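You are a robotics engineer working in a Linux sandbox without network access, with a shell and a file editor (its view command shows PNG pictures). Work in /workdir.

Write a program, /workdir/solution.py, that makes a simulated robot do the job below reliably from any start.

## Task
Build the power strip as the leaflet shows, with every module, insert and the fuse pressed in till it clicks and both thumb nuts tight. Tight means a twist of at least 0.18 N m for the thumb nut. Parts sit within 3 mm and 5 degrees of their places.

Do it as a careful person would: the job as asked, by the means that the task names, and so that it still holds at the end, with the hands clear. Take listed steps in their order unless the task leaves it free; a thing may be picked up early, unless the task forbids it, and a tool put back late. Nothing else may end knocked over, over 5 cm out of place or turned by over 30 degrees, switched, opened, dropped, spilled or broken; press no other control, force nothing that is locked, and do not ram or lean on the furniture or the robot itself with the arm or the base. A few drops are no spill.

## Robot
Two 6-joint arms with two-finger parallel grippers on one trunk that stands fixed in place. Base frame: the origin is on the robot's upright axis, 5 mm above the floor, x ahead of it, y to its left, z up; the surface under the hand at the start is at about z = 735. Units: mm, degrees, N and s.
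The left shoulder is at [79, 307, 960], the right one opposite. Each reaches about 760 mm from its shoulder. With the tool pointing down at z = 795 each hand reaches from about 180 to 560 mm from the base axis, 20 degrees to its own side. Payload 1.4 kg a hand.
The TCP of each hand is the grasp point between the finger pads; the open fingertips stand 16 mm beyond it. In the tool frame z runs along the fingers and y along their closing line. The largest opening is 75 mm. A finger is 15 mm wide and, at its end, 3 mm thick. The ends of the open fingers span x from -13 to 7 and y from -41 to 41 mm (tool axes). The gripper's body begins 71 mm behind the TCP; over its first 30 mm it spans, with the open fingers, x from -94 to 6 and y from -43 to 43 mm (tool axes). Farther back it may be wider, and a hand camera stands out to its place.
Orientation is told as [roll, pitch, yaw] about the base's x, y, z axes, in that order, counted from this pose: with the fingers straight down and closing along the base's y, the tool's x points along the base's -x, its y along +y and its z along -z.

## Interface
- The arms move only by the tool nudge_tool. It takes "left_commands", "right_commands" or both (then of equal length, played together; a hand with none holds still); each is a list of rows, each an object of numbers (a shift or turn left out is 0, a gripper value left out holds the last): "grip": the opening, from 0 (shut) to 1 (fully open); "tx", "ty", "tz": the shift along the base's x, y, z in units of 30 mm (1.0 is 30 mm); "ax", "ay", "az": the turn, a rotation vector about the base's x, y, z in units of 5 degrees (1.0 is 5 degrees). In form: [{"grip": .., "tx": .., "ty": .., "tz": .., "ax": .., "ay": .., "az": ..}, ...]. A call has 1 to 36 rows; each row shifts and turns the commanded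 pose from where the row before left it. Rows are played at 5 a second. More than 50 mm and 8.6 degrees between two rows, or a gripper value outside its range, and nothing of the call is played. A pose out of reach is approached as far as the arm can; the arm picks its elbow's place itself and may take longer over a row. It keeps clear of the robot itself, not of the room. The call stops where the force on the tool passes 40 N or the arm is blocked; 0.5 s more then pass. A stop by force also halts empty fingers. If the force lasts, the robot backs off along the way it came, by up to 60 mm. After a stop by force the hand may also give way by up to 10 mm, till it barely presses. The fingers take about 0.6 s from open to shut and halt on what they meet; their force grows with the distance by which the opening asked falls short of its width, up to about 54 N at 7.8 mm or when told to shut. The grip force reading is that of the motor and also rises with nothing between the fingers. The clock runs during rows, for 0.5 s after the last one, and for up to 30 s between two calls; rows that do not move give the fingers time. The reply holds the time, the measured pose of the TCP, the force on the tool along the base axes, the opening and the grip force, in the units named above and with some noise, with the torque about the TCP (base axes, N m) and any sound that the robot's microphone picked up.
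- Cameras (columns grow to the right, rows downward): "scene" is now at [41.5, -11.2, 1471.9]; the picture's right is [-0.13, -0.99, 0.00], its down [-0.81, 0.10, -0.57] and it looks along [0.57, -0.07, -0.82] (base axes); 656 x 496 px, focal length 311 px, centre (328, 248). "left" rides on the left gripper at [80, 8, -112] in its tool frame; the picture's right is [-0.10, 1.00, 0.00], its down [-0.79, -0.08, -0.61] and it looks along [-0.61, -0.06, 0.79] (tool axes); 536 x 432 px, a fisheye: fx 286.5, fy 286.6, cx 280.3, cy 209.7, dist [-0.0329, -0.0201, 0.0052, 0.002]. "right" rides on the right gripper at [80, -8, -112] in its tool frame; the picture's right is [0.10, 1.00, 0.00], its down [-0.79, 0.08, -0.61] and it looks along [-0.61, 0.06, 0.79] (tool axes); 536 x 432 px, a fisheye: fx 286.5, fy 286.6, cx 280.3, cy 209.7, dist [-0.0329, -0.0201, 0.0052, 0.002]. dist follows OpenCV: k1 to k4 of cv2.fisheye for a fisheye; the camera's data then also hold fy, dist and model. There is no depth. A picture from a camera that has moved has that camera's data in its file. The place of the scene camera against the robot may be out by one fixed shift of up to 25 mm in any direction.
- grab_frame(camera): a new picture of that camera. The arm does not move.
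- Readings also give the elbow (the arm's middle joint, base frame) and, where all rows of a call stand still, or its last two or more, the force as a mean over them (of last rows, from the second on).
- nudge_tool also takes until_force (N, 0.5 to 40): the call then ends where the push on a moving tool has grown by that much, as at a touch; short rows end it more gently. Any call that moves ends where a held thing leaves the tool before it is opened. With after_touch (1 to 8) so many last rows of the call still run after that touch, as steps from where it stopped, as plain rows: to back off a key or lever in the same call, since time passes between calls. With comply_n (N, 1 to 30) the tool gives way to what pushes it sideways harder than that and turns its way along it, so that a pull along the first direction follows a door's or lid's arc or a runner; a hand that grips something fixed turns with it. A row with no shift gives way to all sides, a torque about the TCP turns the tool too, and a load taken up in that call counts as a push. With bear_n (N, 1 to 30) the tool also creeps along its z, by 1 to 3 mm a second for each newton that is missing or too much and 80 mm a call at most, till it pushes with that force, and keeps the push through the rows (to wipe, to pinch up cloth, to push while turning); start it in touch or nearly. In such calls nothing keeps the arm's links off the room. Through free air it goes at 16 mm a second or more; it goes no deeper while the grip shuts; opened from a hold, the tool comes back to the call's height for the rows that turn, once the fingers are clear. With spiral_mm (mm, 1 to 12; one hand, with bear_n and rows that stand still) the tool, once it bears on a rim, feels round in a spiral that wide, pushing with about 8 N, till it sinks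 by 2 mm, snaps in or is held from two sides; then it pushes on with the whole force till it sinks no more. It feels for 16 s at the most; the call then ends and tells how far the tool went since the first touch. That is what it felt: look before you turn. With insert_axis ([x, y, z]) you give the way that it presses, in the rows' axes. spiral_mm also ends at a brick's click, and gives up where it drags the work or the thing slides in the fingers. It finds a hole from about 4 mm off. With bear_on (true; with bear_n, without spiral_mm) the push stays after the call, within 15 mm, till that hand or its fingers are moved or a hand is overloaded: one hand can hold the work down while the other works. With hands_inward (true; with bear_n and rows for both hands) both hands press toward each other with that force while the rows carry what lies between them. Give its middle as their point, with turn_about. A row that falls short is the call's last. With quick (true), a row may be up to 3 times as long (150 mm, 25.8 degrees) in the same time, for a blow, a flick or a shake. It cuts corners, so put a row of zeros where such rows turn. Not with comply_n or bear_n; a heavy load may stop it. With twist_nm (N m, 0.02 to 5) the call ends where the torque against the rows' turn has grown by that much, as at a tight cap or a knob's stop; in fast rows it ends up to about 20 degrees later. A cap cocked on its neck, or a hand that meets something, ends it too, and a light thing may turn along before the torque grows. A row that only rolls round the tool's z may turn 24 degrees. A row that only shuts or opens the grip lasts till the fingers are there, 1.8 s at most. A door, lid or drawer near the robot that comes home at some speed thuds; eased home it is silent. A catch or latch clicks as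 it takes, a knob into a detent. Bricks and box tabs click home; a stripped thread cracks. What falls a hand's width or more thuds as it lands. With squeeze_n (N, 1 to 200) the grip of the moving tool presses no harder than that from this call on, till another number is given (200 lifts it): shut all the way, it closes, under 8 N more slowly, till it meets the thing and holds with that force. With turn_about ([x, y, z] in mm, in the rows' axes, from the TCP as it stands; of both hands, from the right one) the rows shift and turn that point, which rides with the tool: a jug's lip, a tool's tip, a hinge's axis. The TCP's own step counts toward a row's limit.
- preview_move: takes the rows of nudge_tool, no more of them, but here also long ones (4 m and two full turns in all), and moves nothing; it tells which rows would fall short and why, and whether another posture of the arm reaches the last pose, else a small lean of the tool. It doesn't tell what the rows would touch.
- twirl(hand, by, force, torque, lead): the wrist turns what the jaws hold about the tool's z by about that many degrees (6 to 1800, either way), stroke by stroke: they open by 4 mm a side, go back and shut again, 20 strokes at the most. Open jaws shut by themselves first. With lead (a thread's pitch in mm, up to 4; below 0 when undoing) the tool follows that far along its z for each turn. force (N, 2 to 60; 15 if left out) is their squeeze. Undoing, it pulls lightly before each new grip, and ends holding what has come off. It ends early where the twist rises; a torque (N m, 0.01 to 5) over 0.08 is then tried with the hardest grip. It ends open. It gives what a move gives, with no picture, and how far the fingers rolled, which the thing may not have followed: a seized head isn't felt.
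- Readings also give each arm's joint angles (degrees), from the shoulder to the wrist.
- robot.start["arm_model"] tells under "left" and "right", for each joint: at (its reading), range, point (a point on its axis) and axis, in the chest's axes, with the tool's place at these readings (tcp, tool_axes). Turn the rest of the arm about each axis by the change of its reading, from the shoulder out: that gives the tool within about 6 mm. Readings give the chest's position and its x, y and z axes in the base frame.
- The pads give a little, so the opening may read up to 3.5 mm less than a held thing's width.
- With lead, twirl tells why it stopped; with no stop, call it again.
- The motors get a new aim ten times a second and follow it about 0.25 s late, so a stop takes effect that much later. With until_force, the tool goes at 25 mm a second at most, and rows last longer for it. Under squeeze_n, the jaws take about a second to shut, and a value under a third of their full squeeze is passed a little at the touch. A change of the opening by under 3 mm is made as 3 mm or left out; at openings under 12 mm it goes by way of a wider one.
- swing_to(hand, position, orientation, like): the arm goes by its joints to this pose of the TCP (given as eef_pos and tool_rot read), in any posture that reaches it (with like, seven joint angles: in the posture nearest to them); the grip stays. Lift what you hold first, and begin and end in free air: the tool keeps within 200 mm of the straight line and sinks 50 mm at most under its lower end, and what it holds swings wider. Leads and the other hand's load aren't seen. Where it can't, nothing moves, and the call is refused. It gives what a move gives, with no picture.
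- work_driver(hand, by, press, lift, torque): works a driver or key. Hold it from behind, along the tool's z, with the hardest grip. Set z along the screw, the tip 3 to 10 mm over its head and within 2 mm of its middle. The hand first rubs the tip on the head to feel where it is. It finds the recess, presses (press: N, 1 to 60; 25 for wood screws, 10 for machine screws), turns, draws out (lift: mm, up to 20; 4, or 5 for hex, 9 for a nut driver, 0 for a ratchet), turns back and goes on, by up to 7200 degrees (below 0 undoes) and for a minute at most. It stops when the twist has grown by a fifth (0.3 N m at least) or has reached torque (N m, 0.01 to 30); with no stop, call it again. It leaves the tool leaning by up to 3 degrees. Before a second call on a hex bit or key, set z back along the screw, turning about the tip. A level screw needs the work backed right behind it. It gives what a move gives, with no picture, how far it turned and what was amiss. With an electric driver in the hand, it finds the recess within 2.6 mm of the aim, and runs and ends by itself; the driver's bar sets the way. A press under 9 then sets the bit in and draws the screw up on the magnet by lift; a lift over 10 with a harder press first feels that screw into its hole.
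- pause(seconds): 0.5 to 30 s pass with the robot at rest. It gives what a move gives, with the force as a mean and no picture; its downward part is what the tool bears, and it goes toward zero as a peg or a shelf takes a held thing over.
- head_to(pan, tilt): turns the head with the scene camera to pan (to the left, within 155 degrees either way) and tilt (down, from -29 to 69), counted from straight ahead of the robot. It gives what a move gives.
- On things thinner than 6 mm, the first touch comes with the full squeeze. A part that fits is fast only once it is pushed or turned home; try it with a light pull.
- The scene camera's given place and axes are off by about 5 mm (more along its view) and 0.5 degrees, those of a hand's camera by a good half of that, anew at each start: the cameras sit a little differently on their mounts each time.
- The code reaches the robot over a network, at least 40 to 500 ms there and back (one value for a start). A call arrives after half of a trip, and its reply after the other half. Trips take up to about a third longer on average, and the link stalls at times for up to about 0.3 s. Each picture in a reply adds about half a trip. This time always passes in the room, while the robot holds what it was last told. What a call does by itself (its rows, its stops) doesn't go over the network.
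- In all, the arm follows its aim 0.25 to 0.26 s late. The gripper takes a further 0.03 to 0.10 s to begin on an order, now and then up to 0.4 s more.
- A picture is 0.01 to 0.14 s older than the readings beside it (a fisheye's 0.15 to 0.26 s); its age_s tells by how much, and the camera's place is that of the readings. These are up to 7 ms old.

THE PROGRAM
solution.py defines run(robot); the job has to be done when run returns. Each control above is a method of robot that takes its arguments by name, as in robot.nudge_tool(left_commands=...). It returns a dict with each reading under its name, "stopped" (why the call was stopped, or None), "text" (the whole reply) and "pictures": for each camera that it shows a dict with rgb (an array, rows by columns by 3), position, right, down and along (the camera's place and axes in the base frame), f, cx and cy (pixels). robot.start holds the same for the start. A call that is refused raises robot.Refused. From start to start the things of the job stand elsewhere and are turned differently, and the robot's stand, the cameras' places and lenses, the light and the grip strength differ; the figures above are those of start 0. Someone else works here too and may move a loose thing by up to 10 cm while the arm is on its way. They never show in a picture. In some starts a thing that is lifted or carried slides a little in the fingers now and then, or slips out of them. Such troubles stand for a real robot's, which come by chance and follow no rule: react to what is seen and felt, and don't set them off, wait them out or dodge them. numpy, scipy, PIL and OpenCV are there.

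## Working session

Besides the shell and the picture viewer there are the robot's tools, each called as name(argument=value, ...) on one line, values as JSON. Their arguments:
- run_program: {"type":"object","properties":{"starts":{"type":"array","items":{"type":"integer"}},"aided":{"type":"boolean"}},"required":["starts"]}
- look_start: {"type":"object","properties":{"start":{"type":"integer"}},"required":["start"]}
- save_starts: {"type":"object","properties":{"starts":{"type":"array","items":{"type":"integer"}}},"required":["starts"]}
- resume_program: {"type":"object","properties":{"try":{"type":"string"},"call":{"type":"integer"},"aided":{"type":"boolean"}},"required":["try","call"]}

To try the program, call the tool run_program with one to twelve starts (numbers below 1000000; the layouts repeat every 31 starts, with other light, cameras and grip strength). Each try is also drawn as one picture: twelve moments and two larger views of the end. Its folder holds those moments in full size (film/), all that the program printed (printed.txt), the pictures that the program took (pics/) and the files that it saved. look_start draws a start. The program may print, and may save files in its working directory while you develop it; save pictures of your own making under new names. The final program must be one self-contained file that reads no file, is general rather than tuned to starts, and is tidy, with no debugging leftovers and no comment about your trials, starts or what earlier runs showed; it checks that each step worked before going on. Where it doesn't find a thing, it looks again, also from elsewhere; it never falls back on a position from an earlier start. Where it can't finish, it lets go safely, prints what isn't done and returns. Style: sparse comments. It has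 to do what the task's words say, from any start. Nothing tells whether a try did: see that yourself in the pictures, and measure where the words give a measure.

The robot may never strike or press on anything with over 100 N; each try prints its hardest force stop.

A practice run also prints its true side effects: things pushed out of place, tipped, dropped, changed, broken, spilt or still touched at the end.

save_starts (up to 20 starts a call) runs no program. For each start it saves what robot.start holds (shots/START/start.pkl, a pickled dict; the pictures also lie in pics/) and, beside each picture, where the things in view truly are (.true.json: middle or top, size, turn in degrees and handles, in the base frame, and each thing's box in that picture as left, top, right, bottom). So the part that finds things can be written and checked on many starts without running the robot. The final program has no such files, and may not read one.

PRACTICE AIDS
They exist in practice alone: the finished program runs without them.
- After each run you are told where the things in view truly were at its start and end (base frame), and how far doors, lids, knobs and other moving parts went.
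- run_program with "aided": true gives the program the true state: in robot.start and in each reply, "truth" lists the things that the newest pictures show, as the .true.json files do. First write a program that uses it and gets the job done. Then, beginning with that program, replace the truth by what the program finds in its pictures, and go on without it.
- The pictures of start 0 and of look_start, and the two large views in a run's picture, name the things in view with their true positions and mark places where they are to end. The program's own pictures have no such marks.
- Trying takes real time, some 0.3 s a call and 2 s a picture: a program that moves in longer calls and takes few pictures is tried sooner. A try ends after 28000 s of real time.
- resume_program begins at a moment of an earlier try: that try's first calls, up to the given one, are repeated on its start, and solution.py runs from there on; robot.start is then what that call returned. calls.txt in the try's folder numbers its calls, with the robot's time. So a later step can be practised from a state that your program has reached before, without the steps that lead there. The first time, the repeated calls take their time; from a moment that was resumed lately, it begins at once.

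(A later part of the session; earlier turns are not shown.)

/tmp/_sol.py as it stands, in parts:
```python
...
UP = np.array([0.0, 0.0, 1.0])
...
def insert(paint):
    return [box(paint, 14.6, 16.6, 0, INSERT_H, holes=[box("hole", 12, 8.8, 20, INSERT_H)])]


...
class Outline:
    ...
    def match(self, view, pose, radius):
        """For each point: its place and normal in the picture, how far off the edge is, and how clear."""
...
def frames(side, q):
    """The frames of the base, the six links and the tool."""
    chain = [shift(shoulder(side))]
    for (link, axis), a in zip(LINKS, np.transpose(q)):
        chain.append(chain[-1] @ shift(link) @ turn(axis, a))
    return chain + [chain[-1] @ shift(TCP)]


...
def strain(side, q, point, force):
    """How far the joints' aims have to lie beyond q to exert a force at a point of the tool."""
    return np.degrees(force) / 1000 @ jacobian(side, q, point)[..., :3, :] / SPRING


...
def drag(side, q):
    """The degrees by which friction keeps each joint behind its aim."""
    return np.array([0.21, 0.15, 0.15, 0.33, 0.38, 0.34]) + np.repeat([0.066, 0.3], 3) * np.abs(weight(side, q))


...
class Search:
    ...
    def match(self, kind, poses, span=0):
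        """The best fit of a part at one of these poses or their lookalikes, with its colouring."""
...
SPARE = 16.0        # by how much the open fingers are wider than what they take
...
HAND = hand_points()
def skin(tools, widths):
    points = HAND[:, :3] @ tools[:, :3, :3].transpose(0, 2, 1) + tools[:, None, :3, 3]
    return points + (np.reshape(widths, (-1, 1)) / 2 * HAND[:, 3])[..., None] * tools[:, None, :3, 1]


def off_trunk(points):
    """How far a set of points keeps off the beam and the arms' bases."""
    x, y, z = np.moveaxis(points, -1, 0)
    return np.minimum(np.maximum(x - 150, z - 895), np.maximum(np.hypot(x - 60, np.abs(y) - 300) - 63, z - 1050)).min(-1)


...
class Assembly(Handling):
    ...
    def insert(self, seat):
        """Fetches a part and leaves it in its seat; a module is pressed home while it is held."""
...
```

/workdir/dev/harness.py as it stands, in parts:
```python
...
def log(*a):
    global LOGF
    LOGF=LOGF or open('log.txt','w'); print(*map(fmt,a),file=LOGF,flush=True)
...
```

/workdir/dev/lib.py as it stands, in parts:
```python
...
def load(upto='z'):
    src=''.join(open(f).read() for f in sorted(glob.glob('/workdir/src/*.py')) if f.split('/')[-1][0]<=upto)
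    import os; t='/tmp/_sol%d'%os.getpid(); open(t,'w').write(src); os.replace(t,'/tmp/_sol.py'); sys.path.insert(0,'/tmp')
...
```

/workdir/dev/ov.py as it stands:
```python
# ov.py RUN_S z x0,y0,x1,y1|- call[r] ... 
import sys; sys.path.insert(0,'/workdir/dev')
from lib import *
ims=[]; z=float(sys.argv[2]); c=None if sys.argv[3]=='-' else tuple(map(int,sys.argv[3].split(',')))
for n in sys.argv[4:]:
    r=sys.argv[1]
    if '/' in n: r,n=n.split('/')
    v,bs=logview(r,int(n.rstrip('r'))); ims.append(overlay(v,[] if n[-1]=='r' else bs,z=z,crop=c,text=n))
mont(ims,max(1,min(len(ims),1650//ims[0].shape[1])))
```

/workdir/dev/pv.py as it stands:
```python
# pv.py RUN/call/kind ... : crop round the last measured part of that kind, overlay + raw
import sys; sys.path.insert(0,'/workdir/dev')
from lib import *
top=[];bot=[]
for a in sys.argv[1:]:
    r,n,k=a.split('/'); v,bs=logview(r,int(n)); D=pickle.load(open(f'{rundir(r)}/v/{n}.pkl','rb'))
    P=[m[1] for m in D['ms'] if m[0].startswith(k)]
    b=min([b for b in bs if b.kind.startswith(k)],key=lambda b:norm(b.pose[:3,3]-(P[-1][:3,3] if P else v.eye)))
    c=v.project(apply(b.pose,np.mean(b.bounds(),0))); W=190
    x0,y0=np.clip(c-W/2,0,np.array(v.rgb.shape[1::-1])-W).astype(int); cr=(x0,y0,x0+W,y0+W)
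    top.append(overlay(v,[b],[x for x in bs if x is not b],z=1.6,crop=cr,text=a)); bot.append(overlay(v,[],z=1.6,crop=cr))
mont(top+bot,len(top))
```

```bash
cd /workdir && export OMP_NUM_THREADS=1; awk '/^801 take/,/TROUBLE 830/' runs/040_start70/log.txt | cut -c1-150; python3 dev/pv.py 40_70/803/fuse 40_70/811/fuse 40_70/815/fuse 40_70/820/fuse 40_70/830/fuse
```

```text
801 take fuse right at [518.2 -327.3 735.6] w 17.8 lean 39.0 -> -42.1 [476.7 65.6 761.6] final 8.0
     see 803 channel 0.57 231 [0.0 0.0 0.0] BAD
     see 803 fuse 0.91 40 [-0.3 0.2 0.2] 
   807 settle (3) [0.8 -1.3 0.2 0.1 -0.2 -0.0]
   809 take (8) gap 16.8 inhand [0.8 0.0 -0.4 -0.0 0.3 0.0]
     see 811 channel 0.86 893 [0.2 -1.1 -0.3] 
     see 811 fuse module 0.79 12 [-1.2 -1.3 3.2] 
     see 811 fuse 0.86 18 [0.1 -0.6 0.1] 
   814 settle (2) [-0.7 0.3 -0.2 0.1 0.1 0.2]
     see 815 channel 0.81 868 [0.8 0.1 -2.3] 
     see 815 fuse module 0.84 30 [0.8 0.7 -9.3] 
     see 815 fuse 0.81 17 [-0.0 0.1 0.2] 
   816 lower (1) [0.1 -1.6 11.9]
     see 820 channel 0.78 789 [-1.6 -0.7 2.2] 
     see 820 fuse 0.00 0 [0.0 0.0 0.0] BAD
TROUBLE 820 the fuse doesn't sit in its place
820 recover
     see 828 channel 0.89 269 [0.2 0.3 -0.3] 
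828 take fuse left at [477.5 66.5 760.0] w 17.8 lean 12.1 -> 12.1 [477.1 66.3 761.7] final 5.2
     see 830 channel 0.85 1201 [0.4 -0.3 -0.3] 
     see 830 fuse 0.45 17 [0.0 0.0 0.0] BAD
TROUBLE 830 the fuse isn't where it should be
```

View /tmp/a.png

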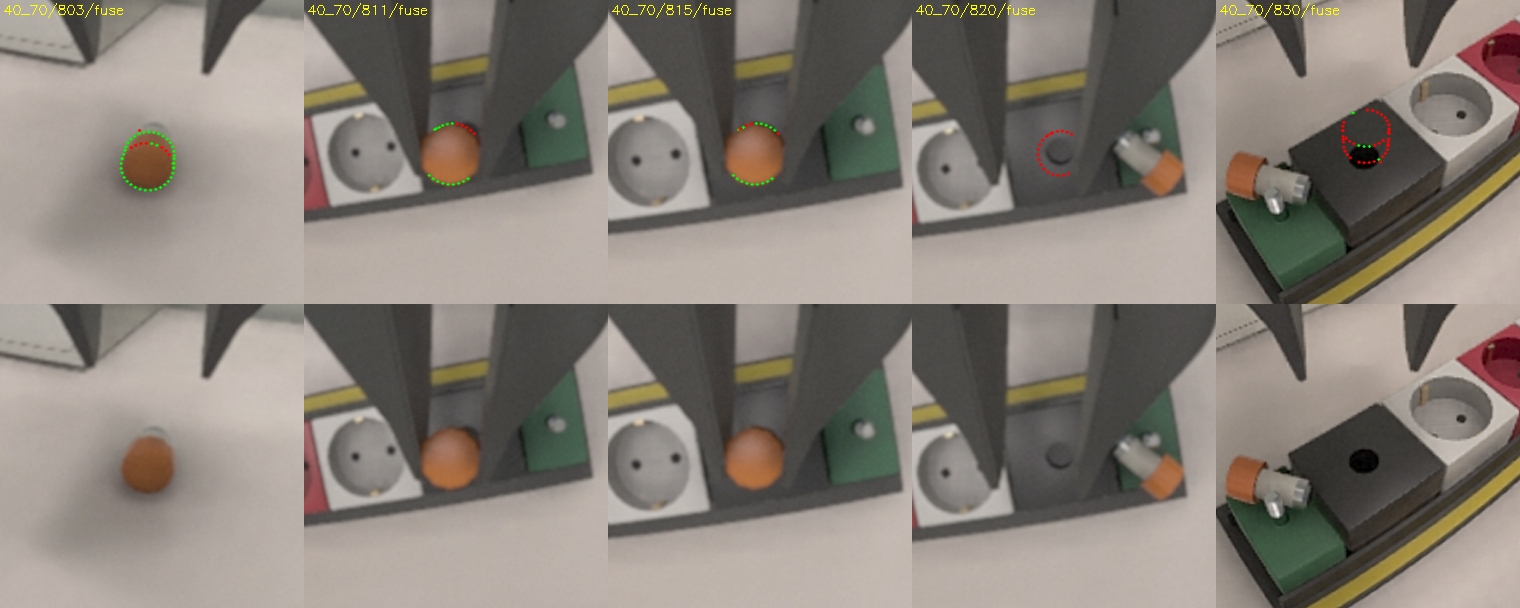

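```bash
cd /workdir && export OMP_NUM_THREADS=1; grep -n "CHECKPOINT\|TROUBLE" runs/040_start76/log.txt | cut -c1-170; awk '/take data module/,/CHECKPOINT.*data module/' runs/040_start76/log.txt | grep -v " see " | cut -c1-130 | tail -32
```

```text
60:== CHECKPOINT 69 survey 193s cpu 28
64:TROUBLE 75 the left arm stopped short: ["row 8 (row 8: the arm would meet the robot's body; short by 4.0 mm and 0.0 degrees)"]
69:TROUBLE 84 the right arm stopped short: ["row 30 (row 30: the arm would meet the robot's body; short by 6.0 mm and 0.0 degrees)"]
100:== CHECKPOINT 131 fuse module 313s cpu 35
120:== CHECKPOINT 156 white module 374s cpu 42
138:== CHECKPOINT 179 red module 416s cpu 45
143:TROUBLE 184 the right arm stopped short: ["row 4 (row 4: the arm would meet the robot's body; short by 4.0 mm and 0.0 degrees)"]
148:TROUBLE 193 the right arm stopped short: ["row 22 (row 22: the arm would meet the robot's body; short by 6.0 mm and 0.0 degrees)"]
174:== CHECKPOINT 233 white module 509s cpu 52
193:== CHECKPOINT 257 charger 566s cpu 63
228:== CHECKPOINT 305 data module 683s cpu 71
242:== CHECKPOINT 329 end block 750s cpu 82
273:TROUBLE 383 the end block doesn't sit in its place
345:== CHECKPOINT 542 end block 1265s cpu 116
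385:== CHECKPOINT 593 fuse 1412s cpu 144
426:== CHECKPOINT 646 blue insert 1520s cpu 157
470:== CHECKPOINT 700 yellow insert 1627s cpu 169
475:TROUBLE 702 the cover lies otherwise than planned
482:TROUBLE 711 the cover lies otherwise than planned
500:== CHECKPOINT 737 cover 1703s cpu 183
568:TROUBLE 858 the nut doesn't find its way in
627:== CHECKPOINT 976 nut 2581s cpu 209
692:== CHECKPOINT 1102 nut 3081s cpu 225
703:== CHECKPOINT 1116 end 3110s cpu 227
257 take data module right at [474.8 189.9 735.9] w 44.4 lean 42.0 -> 42.0 [469.3 -172.5 741.8] final 9.6
   265 settle (3) [0.2 -0.2 -3.8 -0.1 -0.2 0.2]
   267 take (10) gap 43.8 inhand [-1.7 -0.0 -3.2 0.0 -0.0 0.0]
   272 settle (2) [-0.8 0.7 -0.6 -0.0 -0.1 -0.1]
   274 lower (1) [-0.2 -0.0 10.5]
   275 press (1) F10 [0.1 1.4 7.7]
   276 press (1) F10 [-0.1 1.2 7.6]
   279 lower (1) [0.0 -0.6 10.3]
   280 press (1) F10 [0.3 0.6 7.8]
   284 lower (2) [-1.0 -0.5 6.2]
   285 press (1) F10 [-2.8 -0.4 4.7]
   286 press (1) F13 [-2.2 -0.3 4.0]
   287 press (1) F16 [-4.0 -0.7 1.9]
   288 press (1) F19 [-3.3 0.4 2.4]
   289 press (1) F22 [-2.1 1.2 3.4]
   290 press (1) F25 [-2.2 -0.4 2.5]
   291 press (1) F28 [-2.8 -2.9 -1.3]
   292 press (1) F31 [-0.3 -2.1 -1.9]
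   294 press (1) F13 [-3.3 -0.3 1.7]
   295 press (1) F16 [-2.7 1.1 2.4]
   296 press (1) F19 [-0.5 1.7 2.4]
   297 press (1) F22 [-3.3 0.2 2.9]
   298 press (1) F25 [-1.0 -0.7 1.0]
   299 press (1) F28 [-1.9 -2.7 -1.8]
   300 press (1) F31 [-3.6 -3.2 -1.7]
   305 admit (1) [-0.0 0.0 2.4 -0.0 0.0 0.0] [-3.5 -0.8 -1.1] 1
== CHECKPOINT 305 data module 683s cpu 71
```

```bash
cd /workdir && ls runs/040_start76 | head -30; grep -c . runs/040_start76/calls.txt; python3 dev/lg.py 040_79 | cut -c1-420 | sed -n '8,22p'
```

```text
c1102.pkl
c1116.pkl
c131.pkl
c156.pkl
c179.pkl
c233.pkl
c257.pkl
c305.pkl
c329.pkl
c542.pkl
c593.pkl
c646.pkl
c69.pkl
c700.pkl
c737.pkl
c976.pkl
calls.txt
film
film.png
ident.txt
log.txt
moves.pkl
pics
printed.txt
solution.py
start.pkl
v
1118
== 149 white 382s
149 take red left at [500 -216 746] w 47.6 lean 48 -> 48 [523 291 752] final 10.5 @151 red .91 163 [-1.8 3.4 .5] s3[.4 -1 1.6] gap 46.7 [.7 -1.3 .4] s2[-.4 .4 -1.5] @163 cha .86 354 [-.3 1.7 -2.5] 164L[-2.7 -.2 22.8] F10[-1.5 -.7 22.9] 168L[-2.7 -.4 22.6] F10[-4.8 -.3 22.8] 172L[-3.3 -1.7 18.9] F10[-2.5 -.6 12.7] F10[-2.6 -1.5 12.9] 177L[-2.3 1.2 23.1] F10[-2 .6 22.9] 181L[-2.6 .3 16.9] F10[-2.5 1.3 13.4] F10[-2.6 1 
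== 265 red 613s
265 take white right at [686 22.2 745] w 47.5 lean 54 -> 54 [500 30 745] stage 15.3 @269 cha .60 78 BAD @269 whi .82 72 [2.4 1.3 4.5] s3[.3 .5 1.4] gap 46.7 [1.8 -2.8 1.2] @277 cha .74 246 [3.7 -.1 -2.5] s2[-4.6 -3.5 -4.6] @285 cha .74 230 [-1.9 .3 1.3] @285 whi .94 84 [-1.6 .3 -2.9]
285 take white left at [498 30.7 745] w 47.5 lean 12 -> 12 [537 242 752] final 6 s3[-1.6 -1.5 .4] gap 46.4 [-.1 -.7 -.2] @297 cha .86 459 [.1 1.6 2.9] s2[.5 .8 -.9] 302L[.8 .1 13.6] F10[.4 2 10.8] F10[1 1.4 10.6] 307L[.7 .3 13] F10[2.4 .5 10.6] 311L[.5 .4 14.2] F10[1.1 1.5 10.9] F10[.4 1.6 10.7] 317L[.2 .4 10.1] F10[.5 1.1 10.5] 322L[.7 .4 10.2] F10[1 .9 10.3] 327L[2 .4 10] F10[2.6 1.7 10.6] s2[-.6 .1 -.3] 335L[.4 .5
TROUBLE 426 the white doesn't find its way in 426 recover s1[-1.3 .5 -2]
442 take white left at [498 30.8 746] w 47.5 lean 18 -> 18 [536 242 752] final 5.8 s2[.4 .7 1.3] gap 46.4 [-.7 -.3 .1] s2[.4 -1.3 -.6] @455 cha .74 432 456L[.4 .2 12.6] F10[.5 1.1 9.5] F10[.6 1.2 9.5] 462L[1.3 -.1 9] F10[1.7 .8 9.3] 467L[.2 .2 8.7] F10[-1.2 1.5 9.4] 471L[.1 -.1 12.5] F10[-.5 1.2 9.3] F10[1.7 .8 9.4] 476L[.3 -.1 12.9] F10[1.4 1 9.2] F10[1.1 1.2 9.1] 481L[.2 .1 12.7] F10[2.9 .4 9.2] F10[2.7 .5 9.1] s2[
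TROUBLE 586 the white doesn't find its way in 586 recover s2[-1.2 -.1 -1.7]
603 take white left at [497 31.4 746] w 47.5 lean 30 -> 30 [536 242 752] final 6.5 @605 cha .86 478 [2.8 -.9 -2.2] s1[-.2 .6 -.1] gap 46.4 [-.5 -.3 .1] s2[.2 .6 -.4] @615 cha .65 293 BAD
TROUBLE 615 the channel isn't where it should be 615 recover @624 cha .74 424 s2[-1.8 .5 .4]
632 take white left at [558 10.2 746] w 47.4 lean 42 -> 42 [536 242 752] final 8.4 s1[-.1 .4 .5] gap 46.4 [.5 0 .3] s2[.1 1.7 0] @644 cha .66 296 BAD
TROUBLE 644 the channel isn't where it should be 644 recover s2[-2.6 .3 -2.5] @661 cha .74 340
661 take white right at [560 9.3 746] w 49.5 lean 30 -> 30 [500 30 746] stage 13.3 @665 cha .87 347 [2.8 .9 .7] s2[-1.1 -.1 -.4] gap 48.6 [-1.2 -1.3 -.2] s2[-.6 -.7 -.6]
680 take white left at [497 28 746] w 47.4 lean 18 -> 18 [536 242 752] final 5.8 s1[-.7 .6 .4] gap 46.4 [-.8 .6 0] s2[.7 -.2 .8] 695L[.5 .2 12.8] F10[1.8 1.1 9.3] F10[.9 1.6 9.2] 700L[.4 .1 12.3] F10[-.5 .4 8.8] F10[-.1 1.4 9] 705L[.3 .2 12.3] F10[.4 .9 8.6] F10[1.6 .7 9.3] 710L[.3 .2 12.8] F10[1.9 .5 8.8] F10[1.2 1.3 9.1] 715L[.5 .1 12.8] F10[1.6 .2 8.8] F10[1.6 .7 9] 720L[.5 .1 12.8] F10[-.8 1.5 8.7] F10[2.9 .4 8.5
TROUBLE 824 the white doesn't find its way in
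```

```bash
cd /workdir && for s in 72 73 74 75 76 77 78 81 82; do echo "$s: $(grep -h "heard\|CHECKPOINT" runs/040_start$s/log.txt | sed -e "s/.*heard': '\([^']*\)'.*/<\1>/" -e 's/== CHECKPOINT \([0-9]*\) \([a-z]*\).*/\2/' | tr '\n' ' ' | cut -c1-330)"; done; grep -h heard runs/040_start76/log.txt | cut -c1-150; python3 dev/lg.py 040_76 540 700 | cut -c1-900
```

```text
72: survey <snap> fuse <snap> white <snap> red <snap> white <snap> charger <snap> data end end <snap> fuse <snap> blue <snap> yellow cover nut nut end 
73: survey <snap> fuse <snap> white <snap> red <snap> white <snap> charger <snap> data end end <snap> fuse <snap> blue <snap> yellow cover nut nut end 
74: survey <snap> fuse <snap> white <snap> red <snap> white <snap> charger <snap> data end end <snap> fuse <snap> blue <snap> yellow cover nut nut end 
75: survey <snap> fuse <snap> white <snap> red <snap> white <snap> charger <snap> data end end <snap> fuse <snap> blue <snap> yellow cover nut end 
76: survey <snap> fuse <snap> white <snap> red <snap> white <snap> charger data end end <snap> fuse <snap> blue <snap> yellow cover nut nut end 
77: survey <snap> fuse <snap> white <snap> red <snap> white <snap> charger <snap> data end end <snap> fuse <snap> blue <snap> yellow cover nut nut end 
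78: survey <snap> fuse <snap> white <snap> red <snap> white <snap> charger <snap> data end end <snap> fuse <snap> blue <snap> yellow cover nut nut end 
81: survey <snap> fuse <snap> white <snap> red <snap> white <snap> charger <snap> data end end <snap> fuse <snap> blue <snap> yellow cover nut nut end 
82: survey <snap> fuse <snap> white <snap> red <snap> white <snap> charger <snap> data end end <snap> fuse <snap> blue <snap> yellow cover nut nut end 
   !call 125 nudge_tool {'heard': 'snap'}
   !call 150 nudge_tool {'heard': 'snap'}
   !call 173 nudge_tool {'heard': 'snap'}
   !call 227 nudge_tool {'heard': 'snap'}
   !call 251 nudge_tool {'heard': 'snap'}
   !call 589 nudge_tool {'heard': 'snap'}
   !call 642 nudge_tool {'heard': 'snap'}
   !call 696 nudge_tool {'heard': 'snap'}
 542 admit (1) [.5 .1 .6 0 .1 0] [-2.9 -1.6 4.1] 180
== 542 end block 1265s
544 take fuse right at [270 -470 741] w 17.3 lean -15 -> -15 [372 -413 741] stage 13.4 s1[-.3 .9 -.3] gap 16.4 [0 -.4 -.2] s1[-1 -1.3 -1.1]
559 take fuse right at [371 -413 741] w 17.3 lean -27 -> 53.9 [469 64.2 765] final 7.3 s2[.3 -.4 .6] gap 16.4 [-.4 .6 .1] @569 cha .68 354 [-.7 -.1 .1] @569 fus .74 68 s2[-1.2 -.8 -.7] @573 cha .66 507 @573 fus .71 64 574L[1.2 0 14.7] F3[1.6 -1.4 15.6] @579 cha .67 402 579 admit (1) [.1 .1 14 0 0 0] [-3.8 -1.9 .8] 1 579 fingertips (0) left 8 @583 cha .81 1157 [-2.5 -1.8 -1.2] 584 admit (1) [-.1 .2 14.1 -.1 0 0] [-3.2 -1.7 .7] 1 587L[-1.4 -1.7 15.2] F7[-.4 2.9 8.1] *snap* F10[.3 1 4.1] 593 admit (1) [-.2 0 -.4 0 -.1 0] [-3.5 -1.2 1.2] 1
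== 593 fuse 1412s
595 take blue insert left at [385 -69.5 742] w 16.4 lean 0 -> 0 [283 243 742] stage 15.8 s3[.5 -1.6 0] gap 15.6 [1.4 -.1 .2] @605 cha .71 80 [.3 0 1.3] s1[.1 1.3 .1] @612 cha .73 72
612 take blue insert right at [283 245 742] w 16.4 lean 48 -> -42 [467 -161 769] final 10.2 s3[-.9 -1 -1.2] gap 15.6 [-.9 -.4 .2] s2[.2 .2 .3] 629L[-.1 .3 8.3] 633 admit (1) [0 .2 0 -.1 0 0] [-2 -1.9 1.1] 1 633 fingertips (0) right 0 @635 cha .73 1090 [0 -.4 -.2] 636 admit (1) [0 -.1 .3 .1 0 0] [-2.2 -1.7 1] 1 640L[1 -.9 3.5] F7[-1.4 -1.7 3] *snap* F10[-.9 -1.6 1.9] @646 cha .67 1009 @646 blu .45 19 BAD 646 admit (1) [0 0 0 0 0 0] [-2.1 .3 .4] 1
== 646 blue insert 1520s @650 yel .42 27 BAD
650 take yellow insert left at [524 308 742] w 16.4 lean 0 -> 0 [283 243 742] stage 14.9 s2[-.1 .1 .1] gap 15.6 [.5 -1.2 -.1] @659 cha .69 77 [.2 -.7 -.2] s1[-.3 .7 .2] @666 cha .72 69 [.1 -.4 -.1]
666 take yellow insert right at [282 245 742] w 16.4 lean 48 -> -42.2 [465 -184 769] final 9.5 s2[0 -1.1 -1.1] gap 15.6 [-1.4 .1 -.1] s2[-1.1 0 -1.6] 682L[-1 .1 14.7] F5[-1.1 0 4.8] 687 admit (1) [-.1 -.2 4.9 .1 0 0] [-2.5 .3 -1.4] 1 687 fingertips (0) right 0 @689 cha .74 1150 690 admit (1) [-.3 -.1 -.4 0 -.1 0] [-2.7 .1 4] 1 694L[1.7 -1 2.5] F7[3.4 -1.6 1.4] *snap* F10[2.7 -1.2 -.1] 700 admit (1) [0 -.2 -1.1 .1 0 0] [-2.2 .1 -.3] 1
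== 700 yellow insert 1627s
700 take cover right at [306 -31.3 735] w 51.3 lean 0 -> 0 [467 -55.3 755] final 6.3
```

```bash
cd /workdir && grep -n "MOVES.append" dev/harness.py | cut -c150-400; cat > /tmp/t.py <<'EOF'
import sys; sys.path.insert(0,'/workdir/dev')
from lib import *
import re
out=[]
for d in glob.glob('/workdir/runs/040_*'):
    M={m[0]:m for m in pickle.load(open(d+'/moves.pkl','rb'))}; kind=None
    for l in open(d+'/log.txt'):
        m=re.match(r'(\d+) take (.*) (left|right) at',l)
        if m: kind=m[2]
        m=re.match(r'\s+(\d+) take \(',l)
        if m:
            n,side,who,q0,q,aim=M[int(m[1])][:6]
            s=strain(side,q,12*UP,UP); e=aim-q-drag(side,q)*np.tanh(5*(q-q0))
            out.append((e@s/(s@s),frames(side,aim)[-1][2,3]-frames(side,q)[-1][2,3],kind,d[-2:],n))
out.sort(); F=np.array([o[0] for o in out]); print(len(F),np.percentile(F,[0,5,50,95,99])); 
for o in out[-8:]: print('%.1f %.1f'%o[:2],*o[2:])
EOF
export OMP_NUM_THREADS=1; python3 /tmp/t.py; awk '/CHECKPOINT 69/,/^ *91 /' runs/040_start76/log.txt | cut -c1-170 | head -16; grep -B4 "robot's body" runs/040_start78/log.txt | cut -c1-170;  sed -n '139,150p' runs/040_start76/log.txt | cut -c1-140
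```

```text
se sys._getframe(1).f_code.co_name,q0,self.q,self.aim,self.reply[self.name+'_force'],self.reply[self.name+'_ft_torque'],self.gap))
199 [-3.04 -0.08  0.75  1.65  2.54]
1.7 5.0 white module 76 139
1.9 6.1 red module 74 178
2.0 6.8 red module 75 155
2.2 13.2 cover 75 520
2.2 10.7 data module 74 268
2.5 12.0 cover 72 1348
5.6 20.5 cover 74 520
9.3 34.6 nut 75 753
== CHECKPOINT 69 survey 193s cpu 28
69 take fuse module left at [229.5 -292.6 735.2] w 44.5 lean 36.0 -> 36.0 [476.1 73.6 741.1] final 8.4
     see 72 fuse module 0.95 157 [-1.4 0.6 1.3] 
   !call 74 nudge_tool {'left hand out of reach, approached as far as the arm can': "row 8 (row 8: the arm would meet the robot's body; short by 4.0 mm and 0.0 degrees)"}
TROUBLE 75 the left arm stopped short: ["row 8 (row 8: the arm would meet the robot's body; short by 4.0 mm and 0.0 degrees)"]
75 recover
     see 82 channel 0.94 137 [-0.1 -0.1 0.1] 
82 take fuse module right at [229.4 -292.6 735.2] w 44.5 lean 24.0 -> 24.0 [476.1 73.6 741.2] final 8.8
   !call 83 nudge_tool {'right hand out of reach, approached as far as the arm can': "row 30 (row 30: the arm would meet the robot's body; short by 6.0 mm and 0.0 degrees
TROUBLE 84 the right arm stopped short: ["row 30 (row 30: the arm would meet the robot's body; short by 6.0 mm and 0.0 degrees)"]
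84 recover
     see 91 channel 0.95 138 [-0.0 -0.1 0.1] 
91 take fuse module right at [229.4 -292.6 735.3] w 44.5 lean -12.0 -> -12.0 [380.0 -350.0 735.3] stage 11.9
== CHECKPOINT 114 fuse module 352s cpu 52
114 take white module right at [304.1 -448.6 740.7] w 48.4 lean 30.0 -> 30.0 [543.0 25.0 747.2] final 11.9
     see 116 channel 0.92 184 [-0.1 0.2 -0.1] 
     see 116 white module 0.77 110 [-0.5 0.7 0.0] 
   !call 117 nudge_tool {'right hand out of reach, approached as far as the arm can': "row 4 (row 4: the arm would meet the robot's body; short by 7.0 mm and 0.0 degrees)
TROUBLE 118 the right arm stopped short: ["row 4 (row 4: the arm would meet the robot's body; short by 7.0 mm and 0.0 degrees)"]
179 take white module right at [220.0 -111.2 736.0] w 44.4 lean -24.0 -> -24.0 [476.1 -69.2 741.9] final 7.8
     see 181 channel 0.84 524 [0.1 -0.3 0.2] 
     see 181 white module 0.92 124 [-0.4 -1.3 -0.2] 
   !call 183 nudge_tool {'right hand out of reach, approached as far as the arm can': "row 4 (row 4: the arm would meet the robot's body; sh
TROUBLE 184 the right arm stopped short: ["row 4 (row 4: the arm would meet the robot's body; short by 4.0 mm and 0.0 degrees)"]
184 recover
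     see 191 channel 0.95 203 [-0.0 -0.0 -0.0] 
191 take white module right at [220.1 -111.8 736.0] w 44.4 lean -12.0 -> -12.0 [476.1 -68.8 741.9] final 8.8
   !call 192 nudge_tool {'right hand out of reach, approached as far as the arm can': "row 22 (row 22: the arm would meet the robot's body; 
TROUBLE 193 the right arm stopped short: ["row 22 (row 22: the arm would meet the robot's body; short by 6.0 mm and 0.0 degrees)"]
193 recover
     see 200 channel 0.95 203 [-0.0 -0.0 -0.0] 
```

```bash
cd /workdir && cat > /tmp/t.py <<'EOF'
import sys; sys.path.insert(0,'/workdir/dev')
from lib import *
import re
for d in glob.glob('/workdir/runs/040_*')+glob.glob('/workdir/runs/039_*'):
    try: M={m[0]:m for m in pickle.load(open(d+'/moves.pkl','rb'))}
    except: continue
    for l in open(d+'/log.txt'):
        m=re.match(r"TROUBLE (\d+) .*robot's body; short by (\S+)",l)
        if m and int(m[1])+1 in M:
            n,side,who,q,*r=M[int(m[1])+1]; gap=r[-1]
            T=frames(side,q)[-1]; P=skin(T[None],[gap-SPARE])[0]; o=off_trunk(P[:,None]); i=o.argmin()
            print(d[-11:],n,side,q.round(0),T[:3,3].round(0),'short',m[2],'gap %.0f'%gap,'off %.0f'%o[i],HAND[i].round(0),P[i].round(0),'minx',P[P[:,0].argmin()].round(0))
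EOF
export OMP_NUM_THREADS=1; python3 /tmp/t.py; python3 dev/ov.py 40_76 1.2 - 91r; 
```

```text
040_start76 76 1 [-71.  73.  39.  37.  19.  29.] [ 231. -287.  777.] short 4.0 gap 61 off 11 [-94. -38. -50.  -1.] [ 161. -318.  872.] minx [ 161. -318.  872.]
040_start76 85 -1 [ -9. -14. 154.  38. -24. -86.] [ 228. -298.  823.] short 6.0 gap 61 off 11 [  7.  38. -63.   1.] [ 161. -316.  877.] minx [ 161. -316.  877.]
040_start76 185 -1 [ 58.  40. 105.  56.   6. -17.] [ 217. -102.  788.] short 4.0 gap 61 off 13 [  7.  38. -50.   1.] [163. -76. 838.] minx [163. -76. 838.]
040_start76 194 -1 [ 57.  24. 116.  50.   2. -19.] [ 214. -105.  822.] short 6.0 gap 61 off 7 [  7.  38. -50.   1.] [157. -87. 873.] minx [157. -87. 873.]
040_start78 119 -1 [-34.   7. 144.   6. -12. -18.] [ 300. -433.  797.] short 7.0 gap 65 off 8 [  99.  -20. -120.    0.] [ 158. -428.  863.] minx [ 158. -428.  863.]
039_start38 63 -1 [-19.  15. 128.  61.  16. -30.] [ 188. -413.  863.] short 8.0 gap 75 off 15 [ 7. 10. 16.  1.] [ 165. -378.  852.] minx [ 154. -401. 1016.]
039_start38 127 -1 [-25. -20. 152.  40.  10.  55.] [ 207. -362.  842.] short 19.0 gap 57 off -4 [  7. -38. -50.  -1.] [ 146. -354.  889.] minx [ 146. -351.  902.]
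039_start38 136 -1 [-11. -27. 154.  43.  23.  68.] [ 208. -355.  851.] short 9.0 gap 57 off -2 [  7. -38. -50.  -1.] [ 145. -338.  893.] minx [ 144. -333.  904.]
039_start38 239 -1 [-25. -21. 151.  42.  10.  55.] [ 207. -360.  848.] short 6.0 gap 58 off -0 [  7. -38. -50.  -1.] [ 145. -353.  895.] minx [ 145. -350.  908.]
039_start38 248 -1 [-11. -27. 155.  43.  22.  68.] [ 207. -355.  850.] short 6.0 gap 58 off -3 [  7. -38. -50.  -1.] [ 144. -338.  892.] minx [ 143. -333.  904.]
```

View /tmp/a.png

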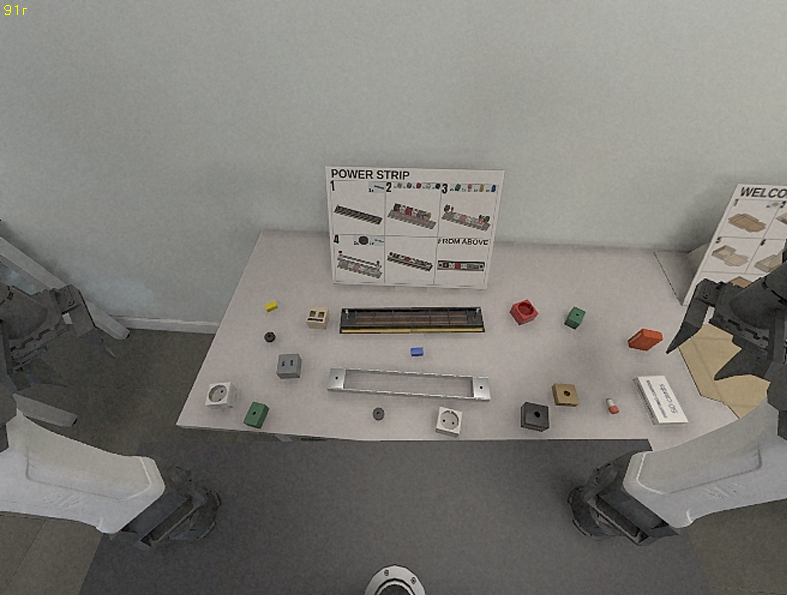

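```bash
cd /workdir && export OMP_NUM_THREADS=1; sed -n '471,492p' runs/040_start76/log.txt | cut -c1-110; grep -B5 "lies otherwise" runs/040_start82/log.txt runs/040_start72/log.txt -h | cut -c1-110;  grep -B1 -A3 "turned the right" runs/040_start72/log.txt -h | cut -c1-110; grep "take yellow" runs/040_start72/log.txt | cut -c1-130; python3 dev/ov.py 40_76 1 - 702 711 720
```

```text
700 take cover right at [306.8 -31.3 735.1] w 51.3 lean -0.0 -> -0.0 [467.1 -55.3 755.3] final 6.3
     see 702 channel 0.68 585 [-0.8 1.1 -1.1] 
     see 702 cover 0.74 222 [1.0 -0.2 -1.0] 
     see 702 cover 0.75 236 [0.0 0.2 -0.3] 
TROUBLE 702 the cover lies otherwise than planned
702 recover
     see 709 channel 0.89 253 [-0.0 -0.0 -0.0] 
709 take cover left at [304.2 -66.5 735.2] w 51.3 lean 6.0 -> 6.0 [467.8 -54.6 755.4] final 6.5
     see 711 channel 0.76 649 [0.2 0.3 -0.1] 
     see 711 cover 0.77 229 [-3.0 -0.6 0.9] 
     see 711 cover 0.81 250 [-0.0 -0.4 0.4] 
TROUBLE 711 the cover lies otherwise than planned
711 recover
     see 718 channel 0.89 254 [-0.0 -0.0 -0.0] 
718 take cover right at [304.0 -31.2 735.1] w 51.3 lean -12.0 -> -12.0 [468.0 -54.7 755.3] final 6.5
     see 720 channel 0.68 661 [0.3 -0.0 0.3] 
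     see 720 cover 0.80 231 [-0.6 -2.7 3.4] 
   722 settle (1) [-0.0 -0.4 1.2 -0.1 0.2 -0.3]
   724 take (6) gap 50.6 inhand [0.1 -0.0 0.9 0.0 -0.0 -0.0]
     see 726 channel 0.76 560 [0.4 -0.0 -0.1] 
     see 726 cover 0.95 296 [0.2 -0.2 -0.1] 
   729 settle (2) [-1.0 -1.2 -1.9 -0.3 0.2 0.1]
== CHECKPOINT 575 yellow insert 1249s cpu 106
575 take cover right at [396.3 19.7 731.8] w 49.6 lean -0.0 -> -0.1 [491.8 -52.5 751.3] final 6.3
     see 579 channel 0.93 646 [-2.8 0.6 0.3] 
     see 579 cover 0.86 225 [0.6 -1.8 0.5] 
     see 579 cover 0.84 235 [0.0 -0.3 0.4] 
TROUBLE 579 the cover lies otherwise than planned
--
     see 586 channel 0.90 290 [-0.1 -0.0 -0.1] 
586 take cover right at [388.3 -14.4 731.8] w 49.6 lean 12.0 -> 12.0 [494.6 -51.9 751.3] final 6.5
     see 588 channel 0.84 578 [-0.0 0.1 -0.0] 
     see 588 cover 0.74 207 [0.2 -0.1 -0.0] 
     see 588 cover 0.82 202 [-0.1 -0.2 -0.1] 
TROUBLE 588 the cover lies otherwise than planned
--
     see 1011 blue insert 0.98 72 [-0.0 0.1 0.0] 
1011 take blue insert left at [515.6 253.8 740.6] w 15.4 lean 6.0 -> 6.0 [329.5 -30.5 740.6] stage 22.7
     see 1013 channel 0.77 174 [-0.3 -0.1 0.0] 
     see 1013 blue insert 0.91 66 [0.0 -0.1 -0.1] 
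     see 1013 blue insert 0.92 71 [0.0 -0.0 0.0] 
TROUBLE 1013 the blue insert lies otherwise than planned
--
1020 take blue insert left at [525.3 228.9 740.6] w 15.4 lean 54.0 -> -36.0 [370.0 100.0 733.8] stage 18.1
     see 1022 channel 0.73 325 [-0.2 0.1 -0.1] 
     see 1022 blue insert 0.64 49 [0.0 0.0 0.0] BAD
     see 1022 blue insert 0.95 43 [0.0 -0.1 0.5] 
     see 1022 blue insert 0.95 43 [0.0 -0.0 0.1] 
TROUBLE 1022 the blue insert lies otherwise than planned
   1171 settle (0) [-0.5 1.7 -2.3 -0.6 0.5 0.4]
TROUBLE 1174 the yellow insert can't be turned the right way
1174 recover
     see 1181 channel 0.94 266 [0.1 -0.0 -0.1] 
1181 seek yellow insert
--
   1264 settle (1) [0.7 0.1 1.0 -0.5 0.2 -0.1]
TROUBLE 1267 the yellow insert can't be turned the right way
1267 recover
     see 1274 channel 0.94 269 [0.0 -0.0 -0.1] 
1274 seek yellow insert
1307 take yellow insert left at [744.4 216.3 733.4] w 15.4 lean 54.0 -> 53.9 [481.4 -105.3 762.7] final 15.1
```

View /tmp/a.png

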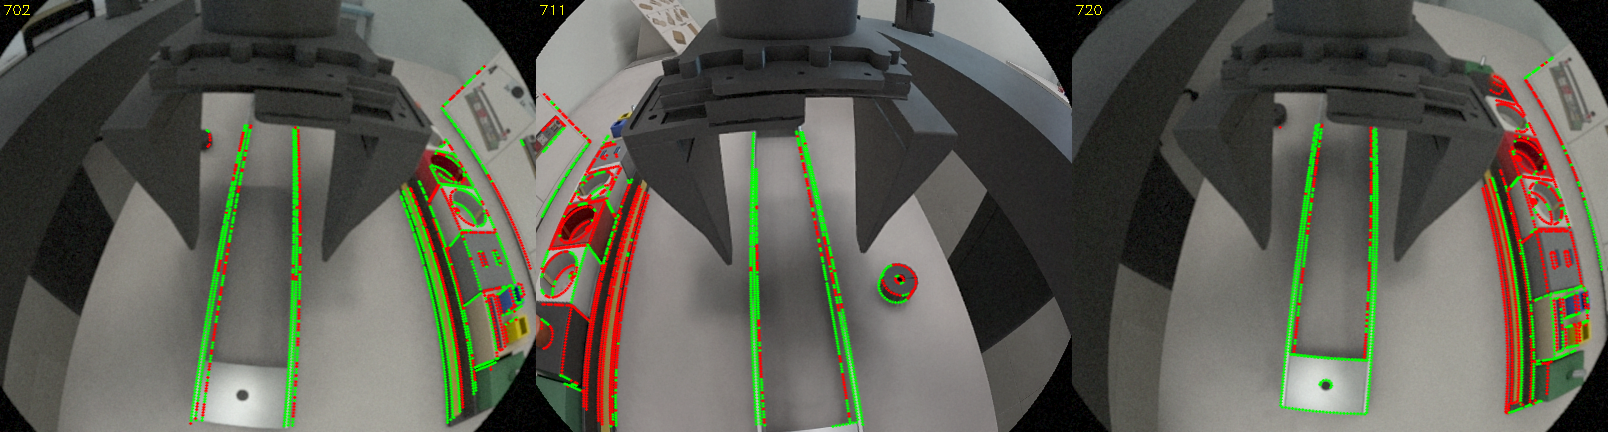

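```bash
cd /workdir && sed -n '62,95p' src/d_vision.py; grep -n "PLATE_LENGTH\|^BAY\|WALL_TOP\|^MODULES\|^ROUND" src/c_parts.py | head; grep -n -A3 '"nut"' src/c_parts.py | head -12; python3 dev/lg.py 040_72 1075 1310 | cut -c1-260
```

```text
        return inside


class Outline:
    """The edges of a body that a view should show, with the step of colour expected across each."""

    def __init__(self, view, body, others=(), pitch=3.0):
        lo, hi = body.bounds()
        nearest = np.clip(apply(inv(body.pose), view.eye), lo, hi)
        distance = norm(apply(body.pose, nearest) - view.eye) + 15
        spacing = pitch * distance / view.focal[0]
        points, tangents = body.edges(view.eye, spacing)
        uv, across = self.lay(view, body.pose, points, tangents)
        apart = norm(view.project(apply(body.pose, points + spacing * tangents)) - uv, axis=1) / pitch
        keep = view.shows(uv) & (np.diff(np.cumsum(np.minimum(1.3 * apart, 1)) // 1, prepend=0) > 0)
        points, tangents, uv, across = points[keep], tangents[keep], uv[keep], across[keep]
        reach = norm(apply(body.pose, points) - view.eye, axis=1)
        steps = np.array([0, -0.4, 0.4, -2.0, 2.0, -5.0, 5.0])
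        rays = view.rays(uv + steps[:, None, None] * across).reshape(-1, 3)
        depth, normal, paint, owner = (a.reshape((7, len(uv)) + a.shape[1:])
                                       for a in cast([body, *others, *view.screens], view.eye, rays))
        depth = np.minimum(depth, 1e4)
        tone = PAINT_RGB[paint] * (0.8 + 0.2 * normal[..., 2:]) @ OPPONENT.T

        def differ(i, j):
            return (paint[i] != paint[j]) | ((normal[i] * normal[j]).sum(1) < 0.7)

        step, wide = tone[2] - tone[1], tone[4] - tone[3]
        strong = np.minimum(norm(wide, axis=1), norm(step, axis=1)) > 0.165 * (tone[1] + tone[2])[:, 0]
        shaded = (paint[1] == paint[2]) & (paint[1] != METAL) & (np.abs(normal[1, :, 2] - normal[2, :, 2]) > 0.7)
        shaded &= reach > 210    # nearer things lie in the hand's shadow
        cliff = np.abs(depth[1] - depth[2]) > 0.08 * reach
        keep = (depth[0] > reach - 0.6) & (differ(1, 2) | cliff) & ~((paint == FINGER) & (owner > 0)).any(0)
        keep &= norm(tone[3] - tone[1], axis=1) + norm(tone[4] - tone[2], axis=1) < 0.7 * norm(step, axis=1) + 8
5:FLOOR, WALL_TOP, STUD_TOP, STUD_X, BAY = 6.0, 19.4, 54.6, 162.0, 48.0
7:PLATE, PLATE_LENGTH, POCKET_X = 4.0, 35.5, 11.15
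31:        box("black", 360, 2.45, FLOOR, WALL_TOP, y=24.4 * s), box("copper", 287, 4.25, FLOOR, FLOOR + 0.1, y=9 * s),
35:        box("metal", PLATE_LENGTH, 47.6, COVER_H - PLATE, COVER_H, x=162.25 * s,
52:MODULES = ("fuse module", "white module", "red module", "white module", "charger", "data module")
86:        return pose @ shift(np.outer([0, -1, 1], [PLATE_LENGTH * scale, 0, 0]))
47:    "nut": [rod("dark", 24.2, 5, NUT_H, holes=[rod("hole", 6, 5, NUT_H)]), rod("dark", 13, 0, 5)],
48-    "leaflet": [box("metal", 420, 300, -4, 0, y=159), drawing(135.5, 71.5, 0), drawing(0, 78, -0.25),
49-                drawing(-134, 197, -0.25), rod("dark", 22, 0, 0.1, x=-121, y=133)],
50-}
51:UNSCALED, ROUND = ("fingers", "leaflet"), ("fuse", "nut")
52-MODULES = ("fuse module", "white module", "red module", "white module", "charger", "data module")
53-LEAFLET_LEAN = 60
54-
 1075L[-.1 -.1 14] F5[1.7 1.4 14.4] 1079L[-1.2 1 14.8] F5[1 1.7 14] 1084L[.1 -.3 3.8] 1088 admit (1) [-.2 0 1.9 0 0 0] [-4.5 .6 2.2] 0 1088 fingertips (0) right 8 1091 admit (1) [-.2 -.1 .4 0 -.1 0] [-4.5 .7 3.6] 0 1095L[-.3 -1.1 3.4] F7[.3 -.4 3.2] F10[-.3 -.
== 1102 blue insert 2640s @1106 cha .58 7 1106 fingertips (0) left -48 @1108 yel .83 55 [.5 2.7 -.4] s1[.9 -.4 .8] 1113 seek yellow insert 1117 fingertips (0) left -48 s1[1 .5 1.7] 1124 seek yellow insert 1128 fingertips (0) left -48  1134 seek yellow insert 1
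TROUBLE 1174 the yellow insert can't be turned the right way 1174 recover 1181 seek yellow insert 1185 fingertips (0) left -48 s1[-1 1.5 -2.6] 1192 seek yellow insert 1196 fingertips (0) left -48  1202 seek yellow insert 1206 fingertips (0) left -48  1212 seek
TROUBLE 1267 the yellow insert can't be turned the right way 1267 recover 1274 seek yellow insert @1278 cha .73 103 1278 fingertips (0) left -48  1284 seek yellow insert 1288 fingertips (0) left -48  1294 seek yellow insert 1298 fingertips (0) left -48 s1[-.5 
1307 take yellow insert left at [744 216 733] w 15.4 lean 54 -> 53.9 [481 -105 762] final 15.1
```

```bash
cd /workdir && export OMP_NUM_THREADS=1; awk '$1>1100 && $2=="yellow" && $5>0.75' runs/040_start72/ident.txt | awk '!s[$1]++' | cut -c1-90 | awk '{print $1,$5,$8,$9,$10,$11}' | tr '\n' ';'; cat dev/mv.py | cut -c1-200; python3 - <<'EOF'
import sys; sys.path.insert(0,'/workdir/dev')
from lib import *
for m in pickle.load(open('/workdir/runs/040_start72/moves.pkl','rb')):
    if 1106<m[0]<1135: print(m[0],m[2],m[4].round(0),frames(m[1],m[4])[-1][:3,3].round(0),(frames(m[1],m[5])[-1]-frames(m[1],m[4])[-1])[:3,3].round(0),m[6])
EOF
python3 dev/ov.py 40_72 1 - 1108 1119 1130
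```

```text
1115 0.97 rest90 [754.8 213.5 740.3];1126 0.97 rest90 [755.0 213.6 740.3];1136 1.00 rest90 [755.9 213.5 740.3];1146 0.95 rest90 [756.2 213.9 740.3];1156 1.00 rest90 [756.2 213.2 740.3];1166 0.97 rest90 [756.1 213.4 740.3];1183 1.00 rest90 [756.9 214.0 740.3];1194 1.00 rest90 [757.0 214.0 740.3];1204 1.00 rest90 [757.9 214.6 740.3];1214 0.95 rest90 [758.0 214.6 740.2];1225 1.00 rest90 [758.3 214.9 740.3];1236 1.00 rest90 [758.2 214.8 740.3];1246 1.00 rest90 [758.4 214.7 740.3];1258 1.00 rest90 [759.6 214.8 740.3];1276 1.00 rest90 [760.1 214.4 740.3];1286 0.95 rest90 [760.3 214.8 740.2];1296 1.00 rest90 [760.4 214.7 740.2];1307 0.91 rest0 [744.4 216.3 746.9];import sys; sys.path.insert(0,'/workdir/dev')
from lib import *
M=pickle.load(open(rundir(sys.argv[1])+'/moves.pkl','rb'))
for n,side,fn,q0,q,aim,F,T,gap in M:
    if int(sys.argv[2])<=n<=int(sys.argv[3]): print(n,fn[:6],np.round(q,1),'lag',np.round(aim-q,2),np.round(F).astype(int),*([T,gap] if len(sys.argv)>4 else []))
1107 cross [ -3.  70.  54.   9.  -1. -94.] [739. 218. 800.] [ 1. -1. -5.] [-2.0, -0.7, 1.1]
1109 glide [ -4.  75.  53.   4.  -1. -94.] [744. 217. 769.] [-2. -1. -8.] [0.0, -0.2, 1.1]
1110 settle [ -4.  75.  53.   4.  -1. -94.] [742. 216. 767.] [-0. -1. -7.] [-3.5, 0.5, 1.3]
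1111 bear [ -4.  62.  85. -15.  -2. -94.] [672. 221. 748.] [-31.  -1. -33.] [4.3, -0.5, 1.7]
1112 relax [ -4.  62.  85. -15.  -2. -95.] [673. 223. 749.] [-1. -2. -1.] [-1.7, 0.2, 0.6]
1113 glide [ -4.  56.  87.  -9.  -2. -95.] [672. 224. 791.] [-1.  1.  8.] [2.3, -0.2, -1.3]
1114 cross [   4.   50.   71.   36.   17. -109.] [629. 256. 861.] [-1.  2. -2.] [-2.4, -0.3, 0.3]
1116 cross [-5. 60. 68.  0. 13. 23.] [698. 222. 805.] [ -3.  -1. -12.] [-0.9, 0.0, 0.8]
1118 cross [ -4.  70.  54.   8.  -1. -94.] [740. 215. 804.] [ -2.   3. -10.] [-0.4, 0.1, 0.3]
1120 glide [ -4.  75.  52.   5.  -1. -94.] [742. 217. 764.] [ 1.  5. -4.] [-4.7, 0.2, 1.4]
1121 settle [ -4.  75.  53.   4.  -1. -94.] [743. 217. 768.] [-0. -2. -8.] [-1.8, 0.2, 1.4]
1122 bear [ -4.  62.  85. -15.  -2. -95.] [672. 221. 748.] [-31.  -1. -34.] [5.2, -0.4, 1.8]
1123 relax [ -4.  62.  85. -15.  -2. -95.] [673. 224. 749.] [-1. -2. -1.] [-3.0, -0.6, 0.6]
1124 glide [ -3.  56.  87. -10.  -2. -95.] [672. 224. 790.] [0. 1. 9.] [2.6, -0.7, -1.6]
1125 cross [   4.   49.   71.   36.   16. -110.] [629. 255. 863.] [-0.  2. -5.] [-3.0, -0.8, -1.3]
1127 cross [-5. 60. 67.  0. 13. 23.] [699. 222. 807.] [ -4.  -1. -13.] [0.1, -0.4, 0.3]
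1129 cross [ -3.  70.  53.   9.  -1. -94.] [741. 217. 802.] [-3.  2. -8.] [0.5, 0.1, 0.5]
1131 glide [ -3.  75.  53.   5.  -1. -94.] [742. 219. 767.] [ 2.  3. -7.] [-4.4, 0.0, 1.3]
1132 bear [ -4.  62.  85. -15.  -2. -94.] [673. 220. 748.] [-31.   0. -34.] [4.8, -1.3, 1.8]
1133 relax [ -4.  62.  85. -15.  -2. -94.] [673. 221. 749.] [-0. -1. -1.] [-3.6, 0.5, 0.4]
1134 glide [ -4.  56.  87. -10.  -1. -94.] [671. 222. 789.] [ 1.  0. 10.] [2.2, -0.4, -1.2]
```

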